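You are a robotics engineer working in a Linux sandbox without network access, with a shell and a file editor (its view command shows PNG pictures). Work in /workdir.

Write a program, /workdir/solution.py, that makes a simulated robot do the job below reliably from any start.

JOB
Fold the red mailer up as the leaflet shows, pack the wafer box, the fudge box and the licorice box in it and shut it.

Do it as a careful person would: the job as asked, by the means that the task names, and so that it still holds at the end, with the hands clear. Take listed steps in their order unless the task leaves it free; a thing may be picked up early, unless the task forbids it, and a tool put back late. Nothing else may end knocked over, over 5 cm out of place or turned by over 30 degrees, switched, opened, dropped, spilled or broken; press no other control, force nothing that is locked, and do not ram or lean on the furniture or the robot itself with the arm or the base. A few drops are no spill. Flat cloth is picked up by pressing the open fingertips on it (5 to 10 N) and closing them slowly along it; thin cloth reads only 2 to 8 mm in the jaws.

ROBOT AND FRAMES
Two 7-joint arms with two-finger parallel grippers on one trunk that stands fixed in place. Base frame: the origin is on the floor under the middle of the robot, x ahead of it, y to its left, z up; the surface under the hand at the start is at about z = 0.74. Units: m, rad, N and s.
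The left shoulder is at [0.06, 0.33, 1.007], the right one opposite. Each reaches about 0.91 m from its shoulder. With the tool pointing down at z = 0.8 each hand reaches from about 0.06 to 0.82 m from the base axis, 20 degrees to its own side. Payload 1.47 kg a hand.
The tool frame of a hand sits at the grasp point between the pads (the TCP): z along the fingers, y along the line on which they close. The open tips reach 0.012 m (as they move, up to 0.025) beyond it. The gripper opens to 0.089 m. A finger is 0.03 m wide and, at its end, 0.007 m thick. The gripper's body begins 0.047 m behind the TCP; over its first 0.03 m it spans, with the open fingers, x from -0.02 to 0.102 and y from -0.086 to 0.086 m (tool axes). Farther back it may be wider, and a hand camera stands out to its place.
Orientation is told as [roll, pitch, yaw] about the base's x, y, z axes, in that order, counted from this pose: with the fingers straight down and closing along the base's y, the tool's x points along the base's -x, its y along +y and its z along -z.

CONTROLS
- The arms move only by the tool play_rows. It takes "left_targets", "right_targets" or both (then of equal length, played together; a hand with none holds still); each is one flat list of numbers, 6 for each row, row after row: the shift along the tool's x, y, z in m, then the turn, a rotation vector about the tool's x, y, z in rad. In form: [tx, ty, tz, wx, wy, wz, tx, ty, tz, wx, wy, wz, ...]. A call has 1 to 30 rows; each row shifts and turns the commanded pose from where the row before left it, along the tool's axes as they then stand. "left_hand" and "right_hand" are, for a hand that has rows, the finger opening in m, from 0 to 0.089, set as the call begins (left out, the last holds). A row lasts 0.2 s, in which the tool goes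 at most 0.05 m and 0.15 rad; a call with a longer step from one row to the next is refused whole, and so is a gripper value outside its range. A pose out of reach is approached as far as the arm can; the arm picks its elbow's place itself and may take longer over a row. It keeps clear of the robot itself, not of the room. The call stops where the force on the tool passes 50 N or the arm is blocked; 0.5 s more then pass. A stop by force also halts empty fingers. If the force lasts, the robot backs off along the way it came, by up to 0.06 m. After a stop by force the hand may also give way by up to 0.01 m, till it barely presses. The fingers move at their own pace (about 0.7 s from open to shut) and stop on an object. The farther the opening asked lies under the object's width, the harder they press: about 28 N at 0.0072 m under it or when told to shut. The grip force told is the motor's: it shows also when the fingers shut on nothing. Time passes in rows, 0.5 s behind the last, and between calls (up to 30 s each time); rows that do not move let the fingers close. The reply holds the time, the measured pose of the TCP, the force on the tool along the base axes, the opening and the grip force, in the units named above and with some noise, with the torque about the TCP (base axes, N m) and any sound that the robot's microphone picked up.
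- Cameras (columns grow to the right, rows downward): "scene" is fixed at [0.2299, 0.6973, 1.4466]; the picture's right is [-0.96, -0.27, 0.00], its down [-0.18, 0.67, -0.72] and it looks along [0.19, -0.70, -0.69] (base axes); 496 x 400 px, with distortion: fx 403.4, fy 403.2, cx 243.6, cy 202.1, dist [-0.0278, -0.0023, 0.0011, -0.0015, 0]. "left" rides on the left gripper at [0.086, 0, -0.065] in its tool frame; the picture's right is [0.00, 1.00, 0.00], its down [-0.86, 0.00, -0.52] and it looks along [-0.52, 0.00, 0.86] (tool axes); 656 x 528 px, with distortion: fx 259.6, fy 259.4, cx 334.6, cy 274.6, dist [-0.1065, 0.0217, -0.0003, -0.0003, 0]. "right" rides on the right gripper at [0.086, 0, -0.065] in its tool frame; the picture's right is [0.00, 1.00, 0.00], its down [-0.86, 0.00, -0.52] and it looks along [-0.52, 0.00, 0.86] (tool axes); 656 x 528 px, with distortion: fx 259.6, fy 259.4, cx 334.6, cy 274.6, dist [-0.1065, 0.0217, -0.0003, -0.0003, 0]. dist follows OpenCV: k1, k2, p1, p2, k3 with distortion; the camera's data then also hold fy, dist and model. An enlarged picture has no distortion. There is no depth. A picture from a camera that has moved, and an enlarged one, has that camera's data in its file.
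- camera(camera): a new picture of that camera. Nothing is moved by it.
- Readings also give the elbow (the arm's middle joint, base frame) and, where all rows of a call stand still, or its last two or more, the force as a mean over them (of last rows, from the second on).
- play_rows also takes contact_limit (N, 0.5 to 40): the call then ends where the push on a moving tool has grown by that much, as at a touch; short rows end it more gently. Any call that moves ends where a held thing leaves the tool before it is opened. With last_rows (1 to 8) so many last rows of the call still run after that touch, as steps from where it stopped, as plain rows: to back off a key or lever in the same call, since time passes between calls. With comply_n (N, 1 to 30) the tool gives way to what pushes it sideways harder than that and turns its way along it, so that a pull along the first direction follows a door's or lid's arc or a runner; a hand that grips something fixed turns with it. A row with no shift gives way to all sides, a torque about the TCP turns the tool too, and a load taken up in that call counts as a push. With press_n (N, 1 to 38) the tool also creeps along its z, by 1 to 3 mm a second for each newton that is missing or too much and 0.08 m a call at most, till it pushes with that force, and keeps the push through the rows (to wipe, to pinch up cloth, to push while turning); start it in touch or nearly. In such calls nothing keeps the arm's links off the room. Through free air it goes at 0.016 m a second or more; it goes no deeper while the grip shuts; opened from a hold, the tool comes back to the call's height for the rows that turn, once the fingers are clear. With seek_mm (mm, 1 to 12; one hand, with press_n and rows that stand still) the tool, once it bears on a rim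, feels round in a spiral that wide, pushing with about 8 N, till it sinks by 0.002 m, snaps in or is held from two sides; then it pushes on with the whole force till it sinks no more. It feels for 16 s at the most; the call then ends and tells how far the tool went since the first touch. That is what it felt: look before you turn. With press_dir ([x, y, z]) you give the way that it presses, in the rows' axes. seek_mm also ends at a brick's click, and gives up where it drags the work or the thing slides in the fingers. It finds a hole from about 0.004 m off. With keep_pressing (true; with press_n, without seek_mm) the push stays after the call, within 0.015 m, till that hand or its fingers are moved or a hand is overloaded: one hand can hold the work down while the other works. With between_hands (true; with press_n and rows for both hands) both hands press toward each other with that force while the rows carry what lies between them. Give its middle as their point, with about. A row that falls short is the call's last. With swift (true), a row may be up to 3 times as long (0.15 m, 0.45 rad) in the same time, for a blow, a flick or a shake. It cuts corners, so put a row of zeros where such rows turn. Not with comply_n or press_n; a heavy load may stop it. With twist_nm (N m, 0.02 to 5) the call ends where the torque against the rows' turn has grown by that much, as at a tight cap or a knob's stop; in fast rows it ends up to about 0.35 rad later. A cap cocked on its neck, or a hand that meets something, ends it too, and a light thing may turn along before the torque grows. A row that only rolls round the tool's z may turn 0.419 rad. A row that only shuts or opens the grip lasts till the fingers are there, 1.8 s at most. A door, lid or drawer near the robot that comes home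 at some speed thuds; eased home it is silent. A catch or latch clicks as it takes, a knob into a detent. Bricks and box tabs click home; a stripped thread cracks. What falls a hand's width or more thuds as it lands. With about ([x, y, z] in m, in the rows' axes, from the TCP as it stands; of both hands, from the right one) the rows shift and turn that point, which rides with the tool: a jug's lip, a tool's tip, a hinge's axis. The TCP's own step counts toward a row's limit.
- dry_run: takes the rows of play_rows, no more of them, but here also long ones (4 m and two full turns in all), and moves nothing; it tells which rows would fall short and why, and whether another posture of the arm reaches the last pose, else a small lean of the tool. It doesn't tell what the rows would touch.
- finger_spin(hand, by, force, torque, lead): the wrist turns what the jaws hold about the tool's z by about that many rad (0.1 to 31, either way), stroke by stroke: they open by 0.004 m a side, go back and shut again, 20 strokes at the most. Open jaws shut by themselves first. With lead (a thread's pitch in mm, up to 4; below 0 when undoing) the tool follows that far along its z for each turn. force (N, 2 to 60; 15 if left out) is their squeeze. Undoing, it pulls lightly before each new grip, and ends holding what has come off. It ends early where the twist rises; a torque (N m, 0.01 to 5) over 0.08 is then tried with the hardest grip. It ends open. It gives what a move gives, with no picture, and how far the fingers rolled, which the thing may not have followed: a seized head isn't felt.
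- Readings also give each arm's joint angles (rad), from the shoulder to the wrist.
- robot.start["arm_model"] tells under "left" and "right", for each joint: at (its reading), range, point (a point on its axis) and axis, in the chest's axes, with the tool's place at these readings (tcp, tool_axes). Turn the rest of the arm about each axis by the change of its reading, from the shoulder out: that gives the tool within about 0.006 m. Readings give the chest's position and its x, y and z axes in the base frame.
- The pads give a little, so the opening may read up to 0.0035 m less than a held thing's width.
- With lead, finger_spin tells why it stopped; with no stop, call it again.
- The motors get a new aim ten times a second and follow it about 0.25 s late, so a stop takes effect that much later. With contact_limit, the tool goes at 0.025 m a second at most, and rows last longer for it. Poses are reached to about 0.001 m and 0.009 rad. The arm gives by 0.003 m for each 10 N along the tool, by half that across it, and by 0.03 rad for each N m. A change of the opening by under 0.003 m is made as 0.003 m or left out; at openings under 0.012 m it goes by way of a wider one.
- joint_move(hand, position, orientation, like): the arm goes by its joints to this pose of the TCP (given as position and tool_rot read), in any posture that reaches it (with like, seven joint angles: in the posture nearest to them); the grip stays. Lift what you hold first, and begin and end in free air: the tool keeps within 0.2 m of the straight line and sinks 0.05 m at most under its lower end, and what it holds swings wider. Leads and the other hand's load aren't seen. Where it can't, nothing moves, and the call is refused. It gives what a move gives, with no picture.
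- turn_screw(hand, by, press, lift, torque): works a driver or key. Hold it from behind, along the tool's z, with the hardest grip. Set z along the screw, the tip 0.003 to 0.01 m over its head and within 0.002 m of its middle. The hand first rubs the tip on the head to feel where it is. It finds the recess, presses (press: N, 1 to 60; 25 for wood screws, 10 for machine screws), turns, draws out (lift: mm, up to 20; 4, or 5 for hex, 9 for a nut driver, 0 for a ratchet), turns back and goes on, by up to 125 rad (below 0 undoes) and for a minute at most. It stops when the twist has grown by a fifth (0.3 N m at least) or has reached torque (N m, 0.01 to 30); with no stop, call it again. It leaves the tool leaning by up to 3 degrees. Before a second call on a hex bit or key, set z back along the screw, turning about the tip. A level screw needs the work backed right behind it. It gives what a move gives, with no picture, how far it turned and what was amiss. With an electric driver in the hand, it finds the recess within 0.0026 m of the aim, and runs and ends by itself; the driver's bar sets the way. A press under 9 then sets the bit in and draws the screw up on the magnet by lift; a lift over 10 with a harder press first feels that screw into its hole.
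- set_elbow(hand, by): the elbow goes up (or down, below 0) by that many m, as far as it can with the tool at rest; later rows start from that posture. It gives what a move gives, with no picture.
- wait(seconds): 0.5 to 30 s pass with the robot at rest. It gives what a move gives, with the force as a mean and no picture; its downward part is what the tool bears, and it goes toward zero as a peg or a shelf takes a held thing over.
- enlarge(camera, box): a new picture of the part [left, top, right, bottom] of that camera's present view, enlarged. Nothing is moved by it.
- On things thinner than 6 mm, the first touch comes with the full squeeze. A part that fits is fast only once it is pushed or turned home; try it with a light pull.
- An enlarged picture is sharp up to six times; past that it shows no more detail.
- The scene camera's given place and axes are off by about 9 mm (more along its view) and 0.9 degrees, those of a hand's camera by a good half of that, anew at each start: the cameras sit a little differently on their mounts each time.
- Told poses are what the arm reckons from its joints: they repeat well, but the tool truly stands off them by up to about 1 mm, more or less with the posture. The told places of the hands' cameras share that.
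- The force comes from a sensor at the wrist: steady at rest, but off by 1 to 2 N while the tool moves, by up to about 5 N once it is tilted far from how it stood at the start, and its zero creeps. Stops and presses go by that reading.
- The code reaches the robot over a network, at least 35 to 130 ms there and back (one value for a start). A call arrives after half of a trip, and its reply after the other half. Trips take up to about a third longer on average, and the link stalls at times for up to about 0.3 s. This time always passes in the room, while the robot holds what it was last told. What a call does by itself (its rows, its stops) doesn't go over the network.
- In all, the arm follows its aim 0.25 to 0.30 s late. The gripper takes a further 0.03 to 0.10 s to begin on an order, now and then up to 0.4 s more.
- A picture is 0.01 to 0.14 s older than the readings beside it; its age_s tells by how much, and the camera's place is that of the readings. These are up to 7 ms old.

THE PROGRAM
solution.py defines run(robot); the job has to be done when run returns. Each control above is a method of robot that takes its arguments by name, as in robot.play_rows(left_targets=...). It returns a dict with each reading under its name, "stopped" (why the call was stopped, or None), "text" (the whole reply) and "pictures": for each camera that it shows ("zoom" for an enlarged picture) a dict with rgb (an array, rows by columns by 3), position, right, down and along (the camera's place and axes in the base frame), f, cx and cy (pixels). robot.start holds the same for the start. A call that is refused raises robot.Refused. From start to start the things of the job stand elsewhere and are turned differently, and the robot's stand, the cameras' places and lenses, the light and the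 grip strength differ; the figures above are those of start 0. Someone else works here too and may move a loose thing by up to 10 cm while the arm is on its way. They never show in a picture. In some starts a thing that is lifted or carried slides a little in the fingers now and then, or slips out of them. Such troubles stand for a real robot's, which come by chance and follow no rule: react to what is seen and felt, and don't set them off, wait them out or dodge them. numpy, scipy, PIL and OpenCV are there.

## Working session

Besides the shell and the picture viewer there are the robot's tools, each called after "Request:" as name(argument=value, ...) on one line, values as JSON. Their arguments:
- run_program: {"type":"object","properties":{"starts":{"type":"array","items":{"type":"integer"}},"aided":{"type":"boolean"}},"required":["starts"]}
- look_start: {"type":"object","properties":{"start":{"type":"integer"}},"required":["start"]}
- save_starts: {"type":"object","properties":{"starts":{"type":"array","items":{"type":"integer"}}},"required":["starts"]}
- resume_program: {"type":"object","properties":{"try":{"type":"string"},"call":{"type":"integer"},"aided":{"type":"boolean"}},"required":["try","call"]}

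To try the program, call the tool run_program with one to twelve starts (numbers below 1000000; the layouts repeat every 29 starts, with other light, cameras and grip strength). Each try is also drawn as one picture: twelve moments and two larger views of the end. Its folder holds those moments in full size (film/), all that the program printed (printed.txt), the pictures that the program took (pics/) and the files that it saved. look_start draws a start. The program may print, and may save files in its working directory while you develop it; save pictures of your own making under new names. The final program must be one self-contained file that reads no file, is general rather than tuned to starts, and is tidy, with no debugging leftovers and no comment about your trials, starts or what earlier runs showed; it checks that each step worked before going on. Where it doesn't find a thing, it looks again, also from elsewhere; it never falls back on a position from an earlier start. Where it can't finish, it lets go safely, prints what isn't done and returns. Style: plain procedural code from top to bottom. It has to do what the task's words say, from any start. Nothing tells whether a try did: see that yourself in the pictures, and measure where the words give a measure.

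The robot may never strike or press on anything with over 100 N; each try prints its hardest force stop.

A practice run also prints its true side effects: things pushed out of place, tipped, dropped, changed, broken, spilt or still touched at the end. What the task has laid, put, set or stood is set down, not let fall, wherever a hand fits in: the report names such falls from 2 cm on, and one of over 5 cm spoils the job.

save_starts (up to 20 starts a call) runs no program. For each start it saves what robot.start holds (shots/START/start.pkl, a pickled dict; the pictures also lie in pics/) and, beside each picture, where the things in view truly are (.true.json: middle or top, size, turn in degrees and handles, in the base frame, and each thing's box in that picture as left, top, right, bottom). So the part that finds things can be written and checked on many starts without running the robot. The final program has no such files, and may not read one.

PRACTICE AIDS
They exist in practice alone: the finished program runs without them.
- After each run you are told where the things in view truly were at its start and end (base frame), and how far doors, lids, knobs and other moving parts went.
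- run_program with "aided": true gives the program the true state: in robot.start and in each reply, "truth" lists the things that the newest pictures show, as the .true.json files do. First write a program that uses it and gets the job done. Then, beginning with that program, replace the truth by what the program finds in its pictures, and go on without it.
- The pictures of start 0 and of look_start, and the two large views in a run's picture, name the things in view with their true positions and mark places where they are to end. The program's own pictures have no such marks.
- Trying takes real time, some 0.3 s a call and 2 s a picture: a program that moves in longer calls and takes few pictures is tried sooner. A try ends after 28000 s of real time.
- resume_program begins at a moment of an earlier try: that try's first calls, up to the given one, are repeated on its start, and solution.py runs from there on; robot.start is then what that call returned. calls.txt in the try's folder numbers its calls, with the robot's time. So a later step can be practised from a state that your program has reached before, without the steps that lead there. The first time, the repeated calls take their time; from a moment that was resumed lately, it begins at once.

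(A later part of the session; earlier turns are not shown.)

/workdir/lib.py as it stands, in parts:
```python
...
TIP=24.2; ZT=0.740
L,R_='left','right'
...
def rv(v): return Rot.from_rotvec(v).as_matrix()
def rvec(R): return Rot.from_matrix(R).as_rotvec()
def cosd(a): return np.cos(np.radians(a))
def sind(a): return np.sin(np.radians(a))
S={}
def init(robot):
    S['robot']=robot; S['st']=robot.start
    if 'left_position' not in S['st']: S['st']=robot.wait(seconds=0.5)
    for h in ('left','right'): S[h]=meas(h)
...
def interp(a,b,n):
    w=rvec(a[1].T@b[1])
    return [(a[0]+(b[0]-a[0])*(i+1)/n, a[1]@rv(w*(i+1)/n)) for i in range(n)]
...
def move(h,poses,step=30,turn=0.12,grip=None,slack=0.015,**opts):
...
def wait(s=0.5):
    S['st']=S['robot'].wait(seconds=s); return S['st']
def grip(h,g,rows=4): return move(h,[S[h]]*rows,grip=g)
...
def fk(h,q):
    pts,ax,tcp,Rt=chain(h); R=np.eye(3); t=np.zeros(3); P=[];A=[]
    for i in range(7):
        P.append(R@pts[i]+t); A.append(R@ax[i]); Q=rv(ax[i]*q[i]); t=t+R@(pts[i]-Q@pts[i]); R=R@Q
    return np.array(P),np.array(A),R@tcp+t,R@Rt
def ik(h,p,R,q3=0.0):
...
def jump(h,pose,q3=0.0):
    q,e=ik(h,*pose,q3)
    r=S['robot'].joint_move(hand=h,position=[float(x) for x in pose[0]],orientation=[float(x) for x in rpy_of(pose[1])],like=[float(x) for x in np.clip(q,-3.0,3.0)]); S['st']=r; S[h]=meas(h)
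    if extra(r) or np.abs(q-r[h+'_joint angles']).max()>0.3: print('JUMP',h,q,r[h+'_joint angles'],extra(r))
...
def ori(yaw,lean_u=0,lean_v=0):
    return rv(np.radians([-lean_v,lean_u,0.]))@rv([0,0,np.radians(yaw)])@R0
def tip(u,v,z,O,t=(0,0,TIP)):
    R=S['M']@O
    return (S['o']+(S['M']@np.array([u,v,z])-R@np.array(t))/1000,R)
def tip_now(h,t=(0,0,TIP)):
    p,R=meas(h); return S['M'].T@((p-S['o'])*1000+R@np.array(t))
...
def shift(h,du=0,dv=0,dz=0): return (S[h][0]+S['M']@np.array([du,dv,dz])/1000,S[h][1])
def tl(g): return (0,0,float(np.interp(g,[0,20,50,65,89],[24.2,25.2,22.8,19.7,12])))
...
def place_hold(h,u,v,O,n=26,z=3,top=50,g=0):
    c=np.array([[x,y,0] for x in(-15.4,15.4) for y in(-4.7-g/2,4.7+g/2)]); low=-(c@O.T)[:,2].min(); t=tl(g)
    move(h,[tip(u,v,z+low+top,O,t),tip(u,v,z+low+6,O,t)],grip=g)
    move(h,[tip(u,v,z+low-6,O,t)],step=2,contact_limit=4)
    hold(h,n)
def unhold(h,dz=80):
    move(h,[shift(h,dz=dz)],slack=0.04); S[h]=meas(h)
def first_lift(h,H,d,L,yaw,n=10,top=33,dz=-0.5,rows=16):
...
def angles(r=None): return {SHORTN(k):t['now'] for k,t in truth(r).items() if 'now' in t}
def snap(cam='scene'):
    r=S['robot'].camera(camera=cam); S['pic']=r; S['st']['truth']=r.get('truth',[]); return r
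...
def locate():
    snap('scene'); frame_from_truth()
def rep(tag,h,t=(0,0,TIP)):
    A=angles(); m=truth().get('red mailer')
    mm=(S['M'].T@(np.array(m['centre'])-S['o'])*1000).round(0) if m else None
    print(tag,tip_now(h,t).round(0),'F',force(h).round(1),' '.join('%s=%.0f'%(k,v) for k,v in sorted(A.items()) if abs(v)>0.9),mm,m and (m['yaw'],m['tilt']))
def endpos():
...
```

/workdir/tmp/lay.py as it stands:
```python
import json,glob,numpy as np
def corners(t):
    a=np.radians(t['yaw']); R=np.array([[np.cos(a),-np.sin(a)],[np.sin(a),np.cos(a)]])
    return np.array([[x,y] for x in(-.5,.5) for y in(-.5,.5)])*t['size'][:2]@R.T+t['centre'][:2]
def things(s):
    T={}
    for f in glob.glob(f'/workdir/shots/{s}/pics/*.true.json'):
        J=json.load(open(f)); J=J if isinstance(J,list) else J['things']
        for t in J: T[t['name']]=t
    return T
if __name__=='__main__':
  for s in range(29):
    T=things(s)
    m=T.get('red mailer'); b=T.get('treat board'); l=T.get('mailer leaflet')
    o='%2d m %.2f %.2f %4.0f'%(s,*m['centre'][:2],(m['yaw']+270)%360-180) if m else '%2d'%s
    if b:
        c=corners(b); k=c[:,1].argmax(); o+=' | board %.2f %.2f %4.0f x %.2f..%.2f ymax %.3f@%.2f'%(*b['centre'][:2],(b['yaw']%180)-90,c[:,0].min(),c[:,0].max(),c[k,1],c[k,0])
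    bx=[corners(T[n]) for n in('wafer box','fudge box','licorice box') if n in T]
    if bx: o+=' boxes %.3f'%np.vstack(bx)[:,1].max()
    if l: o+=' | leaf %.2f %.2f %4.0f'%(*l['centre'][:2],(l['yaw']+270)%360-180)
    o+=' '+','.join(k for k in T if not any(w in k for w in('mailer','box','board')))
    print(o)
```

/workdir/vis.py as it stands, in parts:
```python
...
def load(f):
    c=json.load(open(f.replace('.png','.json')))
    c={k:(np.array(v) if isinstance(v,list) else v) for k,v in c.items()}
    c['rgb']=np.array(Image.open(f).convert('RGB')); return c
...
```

View /workdir/tmp/m.png

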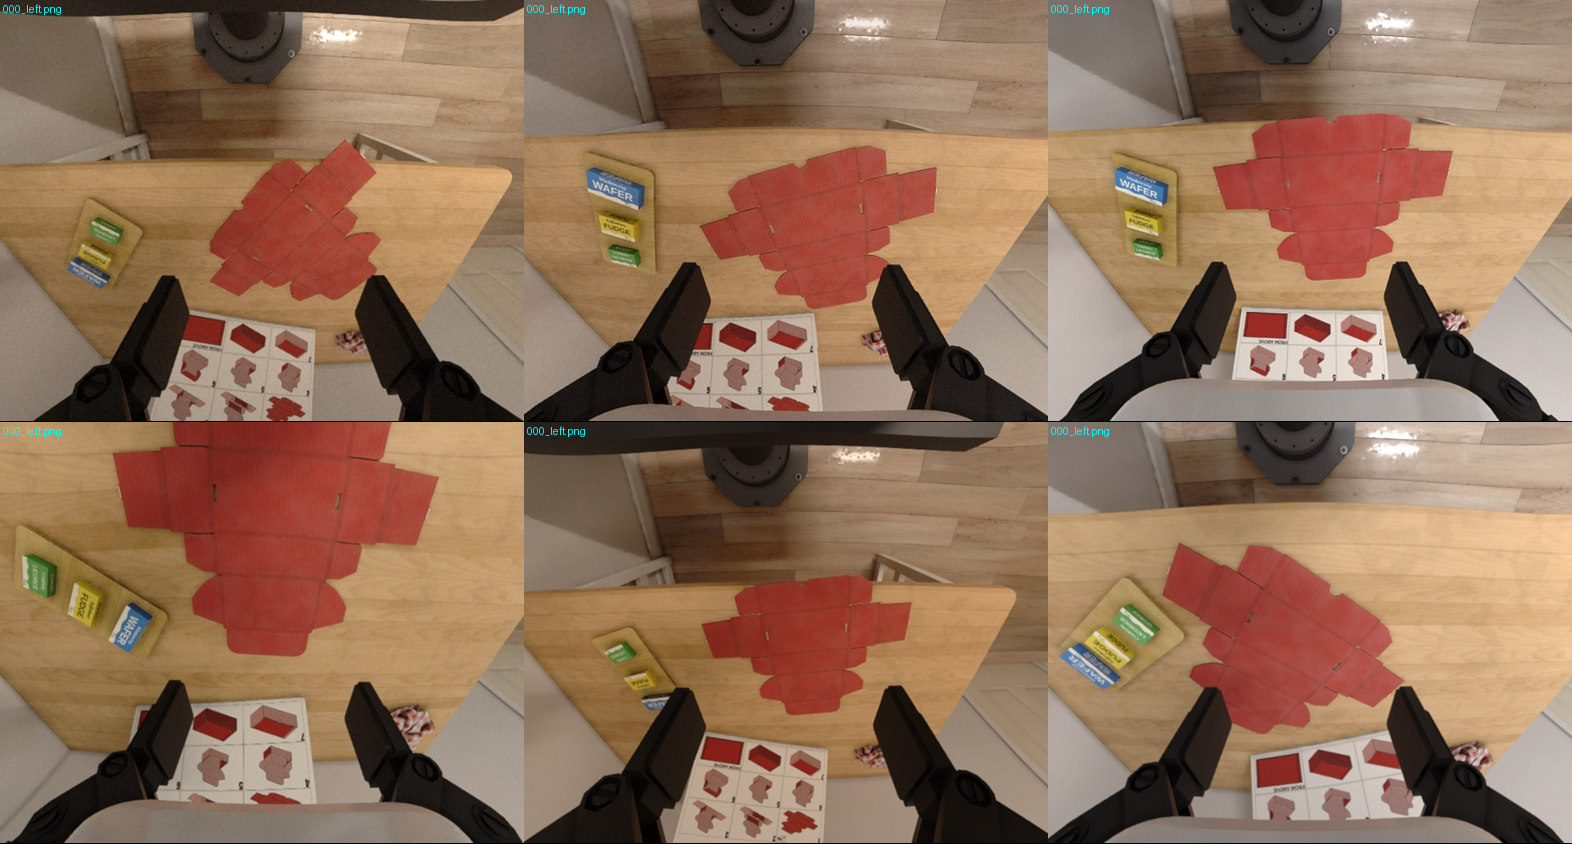

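```bash
cd /workdir; cat > tmp/reach.py <<'EOF'
import sys; sys.path.insert(0,'/workdir')
from lib import *
st=pickle.load(open('/workdir/shots/4/start.pkl','rb'))
am=st['arm_model']['left']; 
J=am['joints'] if 'joints' in am else am
LIM=np.array([j['range'] for j in J]); print(LIM.T)
def ikc(h,p,R,q):
    q=q.copy()
    for k in range(60):
        P,A,t,Q=fk(h,q); e=np.r_[p-t,0.3*rvec(R@Q.T)]
        if np.linalg.norm(e)<1e-4: break
        J=np.vstack([np.cross(A,t-P).T,0.3*A.T])
        dq=J.T@np.linalg.solve(J@J.T+4e-4*np.eye(6),e); q+=dq*min(1,0.1/np.abs(dq).max())
    return q,np.linalg.norm(e)
def path(h,poses,q3):
    q,e=ik(h,*poses[0],q3); Q=[q]; em=e
    for a,b in zip(poses,poses[1:]):
        for p in interp(a,b,5):
            q,e=ikc(h,*p,q); Q.append(q); em=max(em,e)
    return np.array(Q),em
PH=lambda:{
'Ltuck':(L,[tip(265,15,100,ori(0)),tip(291,15,0,ori(0)),tip(250,0,119,ori(0)),tip(111,0,257,ori(0))]),
'Lback':(L,[tip(265,-45,100,ori(0)),tip(285,-45,0,ori(0)),tip(204,-45,146,ori(0)),tip(66,-45,191,ori(0)),tip(-92,-45,106,ori(0))]),
'Lfront':(L,[tip(-130,45,100,ori(180)),tip(-135,45,0,ori(180)),tip(-70,45,48,ori(180)),tip(-28,45,40,ori(180,-27))]),
'Lear':(L,[tip(95,170,45,ori(90,0,55)),tip(55,68,24,ori(90,0,62)),tip(-95,170,45,ori(90,0,55)),tip(-55,68,24,ori(90,0,62))]),
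'Lfork':(L,[tip(0,160,110,ori(0,-10,20)),tip(0,60,45,ori(0,-10,0))]),
'Rlid':(R_,[tip(170,0,60,ori(0,-35)),tip(170,0,10,ori(0,-35)),tip(-72,0,8,ori(0,-20))]),
'Rlid2':(R_,[tip(170,0,60,ori(35,-28,-20)),tip(170,0,10,ori(35,-28,-20))]),
'Rbase':(R_,[tip(15,-25,10,ori(180,10,-35))]),
'Rear':(R_,[tip(95,-170,45,ori(-90,0,-55)),tip(55,-68,24,ori(-90,0,-62)),tip(-95,-170,45,ori(-90,0,-55)),tip(-55,-68,24,ori(-90,0,-62))]),
'Rfork':(R_,[tip(0,-160,110,ori(0,-10,-20)),tip(0,-60,45,ori(0,-10,0))]),
'RforkL':(R_,[tip(0,160,110,ori(0,-10,20)),tip(0,60,45,ori(0,-10,0))])}
for x0,y0,psi in ((.37,.29,0),(.47,.29,0),(.47,.22,0)):
    S['o']=np.array([x0,y0,.74]); S['M']=rv([0,0,np.radians(psi)]); print(x0,y0,psi)
    for k,(h,P) in PH().items():
        o=''
        for q3 in ((-.6,0,.6,1.0) if k in('Ltuck','Lback','Lfork') else (0,)):
            Q,e=path(h,P,q3); o+=' | q3=%.1f e%.0f J2 %.1f J4 %.1f..%.1f J6 %.1f..%.1f J7 %.2f..%.2f'%(q3,e*1000,Q[:,1].min(),Q[:,3].min(),Q[:,3].max(),Q[:,5].min(),Q[:,5].max(),Q[:,6].min(),Q[:,6].max())
        print(' ',k,o)
EOF
python tmp/reach.py
```

```text
Traceback (most recent call last):
  File "/workdir/tmp/reach.py", line 6, in <module>
    LIM=np.array([j['range'] for j in J]); print(LIM.T)
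                  ~^^^^^^^^^
TypeError: string indices must be integers, not 'str'
```

```bash
cd /workdir; python - <<'EOF'
import pickle
st=pickle.load(open('/workdir/shots/4/start.pkl','rb'))
am=st['arm_model']['left']; print({k:(v if k=='range' else '..') for k,v in am.items()})
EOF
sed -i "s/^J=am.*//; s/^LIM=.*//" tmp/reach.py; python tmp/reach.py
```

```text
{'at': '..', 'range': [[-3.05433, 3.05433], [-2.02458, 2.05949], [-3.05433, 3.05433], [-0.05236, 3.15905], [-3.05433, 3.05433], [-1.65806, 3.10669], [-3.05433, 3.05433]], 'point': '..', 'axis': '..', 'slides': '..', 'tcp': '..', 'tool_axes': '..'}
0.37 0.29 0
  Ltuck  | q3=-0.6 e0 J2 -0.2 J4 1.6..2.1 J6 0.9..1.3 J7 2.90..3.36 | q3=0.0 e0 J2 -0.2 J4 1.7..2.1 J6 0.8..1.2 J7 -3.10..-3.05 | q3=0.6 e0 J2 -0.2 J4 1.6..2.1 J6 0.9..1.3 J7 -3.18..-2.82 | q3=1.0 e0 J2 0.3 J4 1.6..2.1 J6 1.0..1.3 J7 -2.83..-2.64
  Lback  | q3=-0.6 e0 J2 -0.8 J4 1.6..2.9 J6 0.9..1.1 J7 3.00..3.81 | q3=0.0 e0 J2 -0.8 J4 1.7..3.0 J6 0.8..1.1 J7 -3.00..-2.84 | q3=0.6 e0 J2 -0.9 J4 1.6..2.9 J6 0.9..1.1 J7 -3.21..-2.71 | q3=1.0 e0 J2 0.3 J4 1.6..2.9 J6 1.0..1.2 J7 -2.69..-2.26
  Lfront  | q3=0.0 e0 J2 -1.1 J4 3.0..3.3 J6 -0.2..1.1 J7 -0.04..-0.02
  Lear  | q3=0.0 e0 J2 0.3 J4 1.9..2.5 J6 1.3..1.4 J7 -2.92..-2.65
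  Lfork  | q3=-0.6 e0 J2 -0.4 J4 2.7..3.0 J6 0.3..0.8 J7 2.37..3.06 | q3=0.0 e0 J2 -0.4 J4 2.6..2.9 J6 0.4..0.9 J7 2.19..2.75 | q3=0.6 e0 J2 -0.5 J4 2.6..2.9 J6 0.5..1.0 J7 2.04..2.40 | q3=1.0 e0 J2 -0.9 J4 2.6..2.8 J6 0.9..1.2 J7 1.89..2.20
  Rlid  | q3=0.0 e0 J2 0.8 J4 0.9..1.4 J6 0.8..0.9 J7 -1.73..-1.46
  Rlid2  | q3=0.0 e0 J2 0.9 J4 1.3..1.3 J6 0.3..0.4 J7 -2.39..-2.35
  Rbase  | q3=0.0 e0 J2 0.8 J4 1.7..1.7 J6 0.5..0.5 J7 0.07..0.07
  Rear  | q3=0.0 e0 J2 0.2 J4 1.9..2.5 J6 0.6..0.7 J7 -2.85..-2.43
  Rfork  | q3=0.0 e0 J2 0.2 J4 1.6..2.3 J6 0.3..0.8 J7 -2.31..-1.95
  RforkL  | q3=0.0 e158 J2 1.3 J4 0.3..0.4 J6 1.3..1.6 J7 -1.95..-1.89
0.47 0.29 0
  Ltuck  | q3=-0.6 e0 J2 0.2 J4 0.9..1.7 J6 1.2..1.3 J7 2.96..3.11 | q3=0.0 e0 J2 0.2 J4 0.9..1.7 J6 1.1..1.3 J7 -3.11..-3.06 | q3=0.6 e0 J2 0.2 J4 0.9..1.7 J6 1.2..1.3 J7 -2.95..-2.84 | q3=1.0 e0 J2 0.5 J4 0.9..1.7 J6 1.3..1.4 J7 -2.79..-2.66
  Lback  | q3=-0.6 e0 J2 -0.4 J4 0.9..2.7 J6 0.8..1.3 J7 3.02..3.68 | q3=0.0 e0 J2 -0.3 J4 1.0..2.7 J6 0.8..1.2 J7 -3.02..-2.90 | q3=0.6 e0 J2 -0.5 J4 0.9..2.7 J6 0.9..1.3 J7 -3.21..-2.76 | q3=1.0 e0 J2 0.5 J4 0.9..2.6 J6 1.0..1.4 J7 -2.70..-2.30
  Lfront  | q3=0.0 e0 J2 -0.5 J4 2.7..3.0 J6 -0.2..0.8 J7 -0.05..-0.00
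  Lear  | q3=0.0 e0 J2 0.5 J4 1.5..2.2 J6 1.3..1.5 J7 -2.80..-2.49
  Lfork  | q3=-0.6 e0 J2 -0.0 J4 2.4..2.6 J6 0.3..0.9 J7 2.31..3.06 | q3=0.0 e0 J2 -0.0 J4 2.4..2.6 J6 0.3..0.9 J7 2.31..3.07 | q3=0.6 e0 J2 -0.1 J4 2.4..2.6 J6 0.3..0.9 J7 2.31..3.08 | q3=1.0 e0 J2 -0.1 J4 2.4..2.6 J6 0.3..0.9 J7 2.31..3.14
  Rlid  | q3=0.0 e30 J2 1.5 J4 -0.4..0.4 J6 0.9..1.6 J7 -2.08..-1.91
  Rlid2  | q3=0.0 e0 J2 1.2 J4 0.7..0.8 J6 0.5..0.6 J7 -2.75..-2.74
  Rbase  | q3=0.0 e0 J2 0.9 J4 1.3..1.3 J6 0.7..0.7 J7 0.18..0.18
  Rear  | q3=0.0 e0 J2 0.4 J4 1.6..2.3 J6 0.6..0.8 J7 -2.66..-2.24
  Rfork  | q3=0.0 e0 J2 0.4 J4 1.2..2.0 J6 0.4..0.9 J7 -2.54..-2.14
  RforkL  | q3=0.0 e185 J2 1.3 J4 0.3..0.3 J6 1.3..1.5 J7 -2.06..-1.99
0.47 0.22 0
  Ltuck  | q3=-0.6 e0 J2 0.3 J4 0.8..1.7 J6 1.2..1.3 J7 3.07..3.22 | q3=0.0 e0 J2 0.2 J4 0.9..1.7 J6 1.1..1.3 J7 -3.01..-2.93 | q3=0.6 e0 J2 0.3 J4 0.8..1.7 J6 1.2..1.3 J7 -2.81..-2.73 | q3=1.0 e0 J2 0.6 J4 0.8..1.6 J6 1.3..1.4 J7 -2.72..-2.54
  Lback  | q3=-0.6 e0 J2 -0.3 J4 0.8..2.6 J6 0.8..1.3 J7 -3.15..-2.47 | q3=0.0 e0 J2 -0.2 J4 0.8..2.6 J6 0.8..1.3 J7 -2.92..-2.71 | q3=0.6 e0 J2 -0.4 J4 0.8..2.6 J6 0.8..1.3 J7 -2.98..-2.63 | q3=1.0 e0 J2 0.6 J4 0.7..2.5 J6 1.0..1.4 J7 -2.65..-2.13
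  Lfront  | q3=0.0 e0 J2 -0.5 J4 2.7..2.9 J6 -0.3..0.8 J7 0.19..1.37
  Lear  | q3=0.0 e0 J2 0.3 J4 1.7..2.3 J6 1.3..1.4 J7 -2.80..-2.50
  Lfork  | q3=-0.6 e0 J2 -0.1 J4 2.5..2.6 J6 0.3..0.7 J7 2.48..3.32 | q3=0.0 e0 J2 -0.1 J4 2.5..2.6 J6 0.3..0.8 J7 2.43..3.33 | q3=0.6 e0 J2 -0.1 J4 2.5..2.6 J6 0.3..0.8 J7 2.38..3.36 | q3=1.0 e0 J2 -0.2 J4 2.5..2.6 J6 0.4..0.8 J7 2.33..2.89
  Rlid  | q3=0.0 e0 J2 0.7 J4 0.9..1.6 J6 0.7..0.8 J7 -1.88..-1.60
  Rlid2  | q3=0.0 e0 J2 1.0 J4 1.3..1.3 J6 0.2..0.3 J7 -2.77..-2.75
  Rbase  | q3=0.0 e0 J2 0.8 J4 1.6..1.6 J6 0.7..0.7 J7 -0.00..-0.00
  Rear  | q3=0.0 e0 J2 0.3 J4 1.8..2.4 J6 0.7..0.9 J7 -2.72..-2.32
  Rfork  | q3=0.0 e0 J2 0.2 J4 1.6..2.2 J6 0.4..0.8 J7 -2.72..-2.18
  RforkL  | q3=0.0 e134 J2 1.3 J4 -0.0..0.3 J6 1.4..1.6 J7 -2.11..-2.02
```

```bash
cd /workdir; cat > tmp/miny.py <<'EOF'
import sys; sys.path.insert(0,'/workdir/tmp')
from lay import *
import cv2
EDGE=[.19,.395,.335,.25,.24,.395,.395,.285,.39,.195,.38,.39,.285,.23,.39,.385,.30,.21,.295,.205,.245,.23,.285,.21,.295,.26,.375,.39,.40]
out=[]
for s in range(29):
    T=things(s); b=T.get('treat board')
    if b is None:
        n=[T[k] for k in('wafer box','fudge box','licorice box') if k in T]; f=T['fudge box']
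        o=[t for t in n if t is not f][0]; d=np.subtract(o['centre'],f['centre']); b=dict(centre=f['centre'],size=[.13,.27],yaw=np.degrees(np.arctan2(d[1],d[0]))+90)
    c=corners(b)[[0,1,3,2]].astype(np.float32); x0=np.clip(.42,EDGE[s]+.08,EDGE[s]+.16); r=[]
    for psi in (0,10,-10):
      for y0 in np.arange(0,.4,.005):
        a=np.radians(psi); R=np.array([[np.cos(a),-np.sin(a)],[np.sin(a),np.cos(a)]])
        z=(np.array([[-.06,0],[.06,0],[.06,-.275],[-.06,-.275]])@R.T+[x0,y0]).astype(np.float32)
        if cv2.intersectConvexConvex(c,z)[0]<=0: r.append(round(y0,3)); break
    out.append('%d:(%.2f) %s'%(s,x0,' '.join('%.2f'%v for v in r)))
print(' | '.join(out))
EOF
python tmp/miny.py
```

```text
0:(0.35) 0.09 0.15 0.01 | 1:(0.48) 0.08 0.08 0.03 | 2:(0.42) 0.14 0.14 0.00 | 3:(0.41) 0.04 0.04 0.01 | 4:(0.40) 0.10 0.10 0.10 | 5:(0.48) 0.00 0.10 0.00 | 6:(0.48) 0.00 0.00 0.00 | 7:(0.42) 0.14 0.13 0.09 | 8:(0.47) 0.18 0.19 0.19 | 9:(0.35) 0.20 0.19 0.19 | 10:(0.46) 0.17 0.16 0.12 | 11:(0.47) 0.13 0.14 0.14 | 12:(0.42) 0.00 0.01 0.00 | 13:(0.39) 0.15 0.18 0.11 | 14:(0.47) 0.15 0.15 0.04 | 15:(0.47) 0.08 0.07 0.07 | 16:(0.42) 0.22 0.22 0.21 | 17:(0.37) 0.21 0.26 0.15 | 18:(0.42) 0.17 0.17 0.16 | 19:(0.36) 0.19 0.20 0.20 | 20:(0.41) 0.12 0.12 0.12 | 21:(0.39) 0.15 0.18 0.10 | 22:(0.42) 0.09 0.10 0.03 | 23:(0.37) 0.14 0.14 0.14 | 24:(0.42) 0.17 0.17 0.15 | 25:(0.42) 0.18 0.17 0.17 | 26:(0.46) 0.11 0.12 0.09 | 27:(0.47) 0.13 0.13 0.09 | 28:(0.48) 0.13 0.14 0.11
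```

```bash
cd /workdir
cat >> lib.py <<'EOF'
def ear(h,s,th,gmin=13,dwell=3,log=False):
    sg=1 if h==L else -1; g=46; t=(15.4,0,tl(g)[2]); z=38
    uw=51.5+z/np.tan(np.radians(th))
    def P(w,v,dz=0):
        O=ori(90*sg,0,sg*np.interp(v,[90,122],[62,56]))@rv([0,0,np.radians(10*sg if s>0 else 0)])
        return tip(s*(uw-(w-2.3-g/2)),sg*v,z+dz,O,t)
    move(h,[P(-15,165,25),P(-15,122)],grip=g)
    move(h,[P(w,v) for w,v in ((12,120),(28,108),(35,90),(32,76),(29,64))],step=8); rep('in',h,t)
    grip(h,gmin); wait(dwell); rep('shut',h,t); grip(h,g); move(h,[P(31,110),P(31,165,25)],step=15)
EOF
python - <<'EOF'
import sys; sys.path.insert(0,'/workdir')
from lib import *
for sg in (1,-1): print((ori(90*sg,0,62*sg)@rv([0,0,np.radians(10*sg)]))[:,0])
EOF
cat > e1.py <<'EOF'
def run(robot):
    init(robot); locate(); A=angles()
    unhold(R_,90); move(R_,[shift(R_,dv=-60,dz=40)])
    Oh=ori(-90,0,10); move(L,[shift(L,dv=60,dz=80)]); jump(L,tip(0,200,120,Oh)); place_hold(L,0,195,Oh,26,g=50)
    jump(R_,tip(40,-200,100,ori(-90,0,-56))); locate()
    ear(R_,1,79); ear(R_,-1,81); move(R_,[shift(R_,dv=-50,dz=60)])
    unhold(L,90); Oh=ori(-90,0,10); move(L,[tip(0,50,100,Oh)],grip=0); place_hold(L,0,50,Oh,26,top=70)
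    O=ori(-90,0,1); move(R_,[tip(0,-245,70,O)],grip=0); locate(); rep('ears',R_)
    for k in range(3):
        z0,O,N,ok=first_lift(R_,(0,-160),(0,-1),67,-90,n=7,top=40,rows=16)
        if ok: break
    snap('right'); rep('set',R_,N)
EOF
cat lib.py e1.py > solution.py; tail -1 runs/049_start4/calls.txt
```

```text
[-0.17 -0.46  0.87]
[-0.17  0.46  0.87]
99 247.7 s camera
```

Request:
resume_program(try="049_start4", call=99, aided=true)

```text
start 4: the program ran to its end; ended at 330 s after 40 calls; force stops 0; side effects: treat box is still touched; picture: runs/050_start4/film.png
truly, at the start (base frame, m): red mailer middle [0.41, 0.077, 0.741], turned -91.0 degrees; wafer box middle [0.384, -0.244, 0.758], turned 83.0 degrees; red mailer inside top [0.414, 0.077, 0.743], turned -91.0 degrees; fudge box middle [0.469, -0.247, 0.759], turned 88.0 degrees; licorice box middle [0.554, -0.25, 0.758], turned 93.0 degrees; red mailer back wall middle [0.493, 0.075, 0.741], turned to -0.0 degrees (shut 90.0, open 0.0); treat board middle [0.469, -0.247, 0.744], turned 88.0 degrees; red mailer left back ear middle [0.495, 0.187, 0.741], turned to 0.0 degrees (shut 90.0, open 0.0); red mailer left outer wall middle [0.413, 0.202, 0.741], turned to -0.0 degrees (shut 90.0, open 0.0); red mailer lid middle [0.575, 0.073, 0.741], turned to -0.0 degrees (shut 90.0, open 0.0); red mailer front wall middle [0.328, 0.079, 0.741], turned to 0.0 degrees (shut 90.0, open 0.0); red mailer right back ear middle [0.489, -0.038, 0.741], turned to 0.0 degrees (shut 90.0, open 0.0); red mailer right outer wall middle [0.407, -0.048, 0.741], turned to -0.0 degrees (shut 90.0, open 0.0); red mailer left wall top middle [0.414, 0.237, 0.741], turned to -0.0 degrees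 (shut 90.0, open 0.0); red mailer left lid wing middle [0.577, 0.178, 0.741], turned to 0.0 degrees (shut 90.0, open 0.0); red mailer left front ear middle [0.331, 0.191, 0.741], turned to -0.0 degrees (shut 90.0, open 0.0)
truly, at the end (base frame, m): red mailer middle [0.427, 0.131, 0.741], turned -93.0 degrees; wafer box middle [0.384, -0.244, 0.758], turned 83.0 degrees; red mailer inside top [0.431, 0.131, 0.743], turned -93.0 degrees; fudge box middle [0.469, -0.247, 0.759], turned 88.0 degrees; licorice box middle [0.554, -0.25, 0.758], turned 93.0 degrees; red mailer left front ear middle [0.395, 0.218, 0.776], turned to 101.9 degrees (shut 90.0, open 0.0); red mailer left back ear middle [0.467, 0.217, 0.776], turned to 96.7 degrees (shut 90.0, open 0.0); red mailer front wall middle [0.369, 0.134, 0.772], turned to 77.0 degrees (shut 90.0, open 0.0); red mailer left outer wall middle [0.433, 0.256, 0.742], turned to 0.0 degrees (shut 90.0, open 0.0); red mailer back wall middle [0.485, 0.128, 0.772], turned to 77.8 degrees (shut 90.0, open 0.0); red mailer right inner wall middle [0.418, -0.062, 0.745], turned to 1.9 degrees (shut 90.0, open 0.0); red mailer left wall top middle [0.435, 0.291, 0.742], turned to -0.2 degrees (shut 90.0, open 0.0); red mailer right wall top middle [0.42, -0.029, 0.742], turned to 3.7 degrees (shut 90.0, open 0.0); red mailer left lid wing middle [0.508, 0.233, 0.852], turned to -0.1 degrees (shut 90.0, open 0.0); red mailer lid middle [0.503, 0.128, 0.852], turned to -0.6 degrees (shut 90.0, open 0.0); red mailer left inner wall middle [0.436, 0.325, 0.742], turned to 0.1 degrees (shut 90.0, open 0.0)
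truly, parts that move: red mailer back wall turns from 90 (shut) to 0 (open) degrees: -0 at the start, -0 to 88.8 on the way, 77.8 at the end; red mailer left back ear turns from 90 (shut) to 0 (open) degrees: 0 at the start, -1.3 to 164 on the way, 96.7 at the end; red mailer left outer wall turns from 90 (shut) to 0 (open) degrees: -0 at the start, -0 to 0.1 on the way, 0 at the end; red mailer lid turns from 90 (shut) to 0 (open) degrees: -0 at the start, -0.6 to 1.3 on the way, -0.6 at the end; red mailer front wall turns from 90 (shut) to 0 (open) degrees: 0 at the start, 0 to 89.4 on the way, 77 at the end; red mailer right back ear turns from 90 (shut) to 0 (open) degrees: 0 at the start, -1.3 to 163.3 on the way, 94.9 at the end; red mailer right outer wall turns from 90 (shut) to 0 (open) degrees: -0 at the start, -0.2 to 1.4 on the way, 1.4 at the end; red mailer left wall top turns from 90 (shut) to 0 (open) degrees: -0 at the start, -0.2 to -0 on the way, -0.2 at the end
frame 0.424 0.131 -3.0
frame 0.424 0.131 -3.0
in [ 56. -65.  38.] F [ 1.9 -1.3 -1.4] Lbe=97 Lfe=102 Rbe=136 Rfe=-1 back=80 [0. 0. 2.] (-93.0, 0)
shut [ 55. -64.  38.] F [ 0.1  0.4 -2.2] Lbe=97 Rbe=163 Rfe=-1 Rw=1 back=86 [5. 0. 2.] (-92.0, 0)
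in [-52. -64.  39.] F [ 2.8 -1.1 -1.4] Lbe=97 Lfe=102 Rbe=95 Rfe=139 front=81 [5. 0. 2.] (-92.0, 0)
shut [-53. -63.  38.] F [ 4.4  0.3 -0.5] Lbe=97 Lfe=102 Rbe=95 Rfe=166 front=78 [3. 0. 2.] (-93.0, 0)
frame 0.427 0.131 -2.7
ears [  -4. -245.   70.] F [-0.3 -0.1 -0.2] Lbe=97 Lfe=102 back=78 front=77 [0. 0. 1.] (-93.0, 0)
r0 66.9 z0 0.5 lifted [   1. -214.   43.] F [-0.8 -4.8  1.7] Lbe=97 Lfe=102 Rinner=17 Router=1 Rtop=19 back=78 front=77 [0. 0. 1.] (-93.0, 0)
set [   0. -240.   44.] F [-0.1 -0.   0. ] Lbe=97 Lfe=102 Rinner=2 Rtop=4 back=78 front=77 [0. 0. 1.] (-93.0, 0)
```

```bash
cd /workdir
cat >> lib.py <<'EOF'
def raise_side(h,z0,log=True):
    sg=1 if h==L else -1; N=(15.4,0,TIP); O=lambda l:ori(90*sg,0,l*sg)
    move(h,[tip(0,sg*236,z0+20,O(0),N),tip(0,sg*234,z0+1.5,O(0),N)])
    move(h,[tip(0,sg*215,z0+1.5,O(0),N)],step=1,contact_limit=1.5); r0=sg*tip_now(h,N)[1]-93.4; print('r0 %.1f'%r0)
    K=np.array([(0,r0,0),(4,r0-2.5,12),(11,r0-7,36),(20,r0-14,56),(35,114,62),(60,110,62),(105,110,62)]); a0=0
    for a1 in (11,35,105):
        P=[]
        for a in np.linspace(a0,a1,9)[1:]:
            r,l=np.interp(a,K[:,0],K[:,1]),np.interp(a,K[:,0],K[:,2]); P.append(tip(0,sg*(93.4+r*cosd(a)),max(z0+1.5+r*sind(a),z0+1+30.8*sind(l)),O(l),N))
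        move(h,P,step=14); a0=a1
        if log: rep('a%d'%a1,h,N)
    wait(5); move(h,[tip(0,sg*130,125,O(62),N),tip(0,sg*215,140,O(62),N)]); rep('side rest',h,N)
def roll_side(h,log=True):
    sg=1 if h==L else -1; O=ori(180,-27,0)
    P=lambda w,z,g:tip(5,sg*(w+g/2),z,O,tl(g))
    jump(h,P(200,150,64)); print(S['st'][h+'_joint angles'])
    for g,pts in ((64,[(195,95),(100,108),(66,108)]),(64,[(50,95),(44,76),(44,58)]),(52,[(45,48)]),(44,[(52,38)]),(30,[(66,30)]),(18,[(78,26)]),(8,[(86,26)]*4)):
        move(h,[P(w,z,g) for w,z in pts],step=10,grip=g)
        if log: rep('g%d %.1f %.0f'%(g,S['st'][h+'_gripper_width']*1000,S['st'][h+'_gripper_force']),h,tl(g))
    snap(h); grip(h,30); rep('open',h); move(h,[shift(h,du=-40,dz=90)]); snap(h); rep('away',h)
EOF
cat > e1.py <<'EOF'
def run(robot):
    init(robot); locate()
    raise_side(R_,0.5); roll_side(R_)
EOF
sed -i "s/' '.join('%s=%.0f'%(k,v) for k,v in sorted(A.items()) if abs(v)>0.9)/' '.join('%s=%.0f'%(k,v) for k,v in sorted(A.items()) if abs(v)>1.5 and k not in S.get('mute',()))/" lib.py
cat lib.py e1.py > solution.py; tail -1 runs/050_start4/calls.txt
```

```text
139 330.4 s camera
```

Request:
resume_program(try="050_start4", call=139, aided=true)

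```text
start 4: the program ran to its end; ended at 370 s after 20 calls; force stops 0; side effects: treat box is still touched; picture: runs/051_start4/film.png
truly, at the start (base frame, m): red mailer middle [0.41, 0.077, 0.741], turned -91.0 degrees; wafer box middle [0.384, -0.244, 0.758], turned 83.0 degrees; red mailer inside top [0.414, 0.077, 0.743], turned -91.0 degrees; fudge box middle [0.469, -0.247, 0.759], turned 88.0 degrees; licorice box middle [0.554, -0.25, 0.758], turned 93.0 degrees; red mailer back wall middle [0.493, 0.075, 0.741], turned to -0.0 degrees (shut 90.0, open 0.0); treat board middle [0.469, -0.247, 0.744], turned 88.0 degrees; red mailer left back ear middle [0.495, 0.187, 0.741], turned to 0.0 degrees (shut 90.0, open 0.0); red mailer left outer wall middle [0.413, 0.202, 0.741], turned to -0.0 degrees (shut 90.0, open 0.0); red mailer lid middle [0.575, 0.073, 0.741], turned to -0.0 degrees (shut 90.0, open 0.0); red mailer front wall middle [0.328, 0.079, 0.741], turned to 0.0 degrees (shut 90.0, open 0.0); red mailer right back ear middle [0.489, -0.038, 0.741], turned to 0.0 degrees (shut 90.0, open 0.0); red mailer right outer wall middle [0.407, -0.048, 0.741], turned to -0.0 degrees (shut 90.0, open 0.0); red mailer left wall top middle [0.414, 0.237, 0.741], turned to -0.0 degrees (shut 90.0, open 0.0); red mailer left lid wing middle [0.577, 0.178, 0.741], turned to 0.0 degrees (shut 90.0, open 0.0); red mailer left front ear middle [0.331, 0.191, 0.741], turned to -0.0 degrees (shut 90.0, open 0.0)
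truly, at the end (base frame, m): red mailer middle [0.428, 0.135, 0.741], turned -93.0 degrees; wafer box middle [0.384, -0.244, 0.758], turned 83.0 degrees; red mailer inside top [0.432, 0.135, 0.743], turned -93.0 degrees; fudge box middle [0.469, -0.247, 0.759], turned 88.0 degrees; licorice box middle [0.554, -0.25, 0.758], turned 93.0 degrees; red mailer left front ear middle [0.395, 0.222, 0.776], turned to 101.8 degrees (shut 90.0, open 0.0); red mailer left back ear middle [0.468, 0.22, 0.776], turned to 96.7 degrees (shut 90.0, open 0.0); red mailer front wall middle [0.369, 0.138, 0.772], turned to 77.0 degrees (shut 90.0, open 0.0); red mailer back wall middle [0.486, 0.132, 0.772], turned to 77.5 degrees (shut 90.0, open 0.0); red mailer left outer wall middle [0.434, 0.26, 0.742], turned to 0.5 degrees (shut 90.0, open 0.0); red mailer right front ear middle [0.387, 0.046, 0.776], turned to 87.7 degrees (shut 90.0, open 0.0); red mailer left wall top middle [0.436, 0.295, 0.742], turned to -0.2 degrees (shut 90.0, open 0.0); red mailer lid middle [0.504, 0.131, 0.852], turned to -0.6 degrees (shut 90.0, open 0.0); red mailer right lid wing middle [0.498, 0.026, 0.852], turned to 1.0 degrees (shut 90.0, open 0.0); red mailer left lid wing middle [0.509, 0.236, 0.852], turned to -0.1 degrees (shut 90.0, open 0.0); red mailer right back ear middle [0.459, 0.043, 0.776], turned to 88.0 degrees (shut 90.0, open 0.0)
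truly, parts that move: red mailer back wall turns from 90 (shut) to 0 (open) degrees: -0 at the start, -0 to 85.8 on the way, 77.5 at the end; red mailer left back ear turns from 90 (shut) to 0 (open) degrees: 0 at the start, 0 to 96.8 on the way, 96.7 at the end; red mailer left outer wall turns from 90 (shut) to 0 (open) degrees: -0 at the start, -0 to 1.7 on the way, 0.5 at the end; red mailer lid turns from 90 (shut) to 0 (open) degrees: -0 at the start, -0.6 to -0 on the way, -0.6 at the end; red mailer front wall turns from 90 (shut) to 0 (open) degrees: 0 at the start, 0 to 80.7 on the way, 77 at the end; red mailer right back ear turns from 90 (shut) to 0 (open) degrees: 0 at the start, -1.2 to 163.3 on the way, 88 at the end; red mailer right outer wall turns from 90 (shut) to 0 (open) degrees: -0 at the start, -0 to 21.7 on the way, 21.7 at the end; red mailer left wall top turns from 90 (shut) to 0 (open) degrees: -0 at the start, -0.2 to -0 on the way, -0.2 at the end
frame 0.427 0.131 -2.8
r0 132.9
a11 [   1. -217.   26.] F [ 1.9 -1.  -1.8] Lbe=97 Lfe=102 Rinner=6 Router=6 Rtop=9 back=78 front=77 [0. 0. 1.] (-93.0, 0)
TEXT the right forearm leant on something, up to 27 N / stopped in row 2 (right hand): the arm was blocked (forearm on something outside); the commanded pose is now the measured one
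a35 [   0. -214.   28.] F [ 1.6 -0.6 -1.9] Lbe=97 Lfe=102 Rinner=6 Router=7 Rtop=9 back=78 front=77 [-0.  1.  1.] (-93.0, 0)
TEXT the right forearm leant on something, up to 19 N / stopped in row 3 (right hand): the arm was blocked (forearm on something outside); the commanded pose is now the measured one
a105 [  -1. -199.   46.] F [ 1.8 -0.7 -1.9] Lbe=97 Lfe=102 Louter=2 Rinner=9 Router=11 Rtop=12 back=78 front=77 [-0.  2.  4.] (-93.0, 2)
side rest [   0. -215.  140.] F [ 2.4 -0.5 -2.4] Lbe=97 Lfe=102 Rbe=95 Rfe=96 Rinner=3 back=78 front=77 [-0.  4.  1.] (-93.0, 0)
[0.613, -0.265, 0.045, 2.621, -0.632, 0.506, 1.223]
g64 64.0 0 [  5. -99. 110.] F [-0.3 -0.  -1.4] Lbe=97 Lfe=102 Rbe=95 Rfe=96 Router=22 Rtop=5 back=78 front=77 [-0.  4.  1.] (-93.0, 0)
g64 64.0 0 [  5. -76.  59.] F [ 0.  -0.3 -1.3] Lbe=97 Lfe=102 Rbe=95 Rfe=96 Rinner=3 Router=22 Rtop=5 back=78 front=77 [-0.  4.  1.] (-93.0, 0)
g52 52.2 0 [  5. -71.  50.] F [-0.3 -0.  -1.1] Lbe=97 Lfe=102 Rbe=95 Rfe=96 Rinner=3 Router=22 Rtop=5 back=78 front=77 [-0.  4.  1.] (-93.0, 0)
g44 44.0 0 [  5. -74.  39.] F [-0.1 -0.  -1. ] Lbe=97 Lfe=102 Rbe=95 Rfe=96 Rinner=3 Router=22 Rtop=5 back=78 front=77 [-0.  4.  1.] (-93.0, 0)
g30 30.0 0 [  5. -82.  32.] F [-0.1 -0.  -1.2] Lbe=97 Lfe=102 Rbe=95 Rfe=96 Rinner=3 Router=22 Rtop=5 back=78 front=77 [-0.  4.  1.] (-93.0, 0)
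g18 18.1 0 [  5. -87.  28.] F [-0.1 -0.  -1.1] Lbe=97 Lfe=102 Rbe=95 Rfe=96 Rinner=3 Router=22 Rtop=5 back=78 front=77 [-0.  4.  1.] (-93.0, 0)
g8 8.5 0 [  5. -90.  28.] F [-0.1  0.1 -1.3] Lbe=97 Lfe=102 Rbe=88 Rfe=88 Rinner=3 Router=22 Rtop=5 back=78 front=77 [1. 4. 1.] (-93.0, 0)
open [  5. -90.  28.] F [-0.3  0.1 -1.3] Lbe=97 Lfe=102 Rbe=88 Rfe=88 Rinner=3 Router=22 Rtop=5 back=78 front=77 [1. 4. 1.] (-93.0, 0)
away [-36. -91. 118.] F [-0.3 -0.  -1.3] Lbe=97 Lfe=102 Rbe=88 Rfe=88 back=78 front=77 [1. 4. 1.] (-93.0, 0)
```

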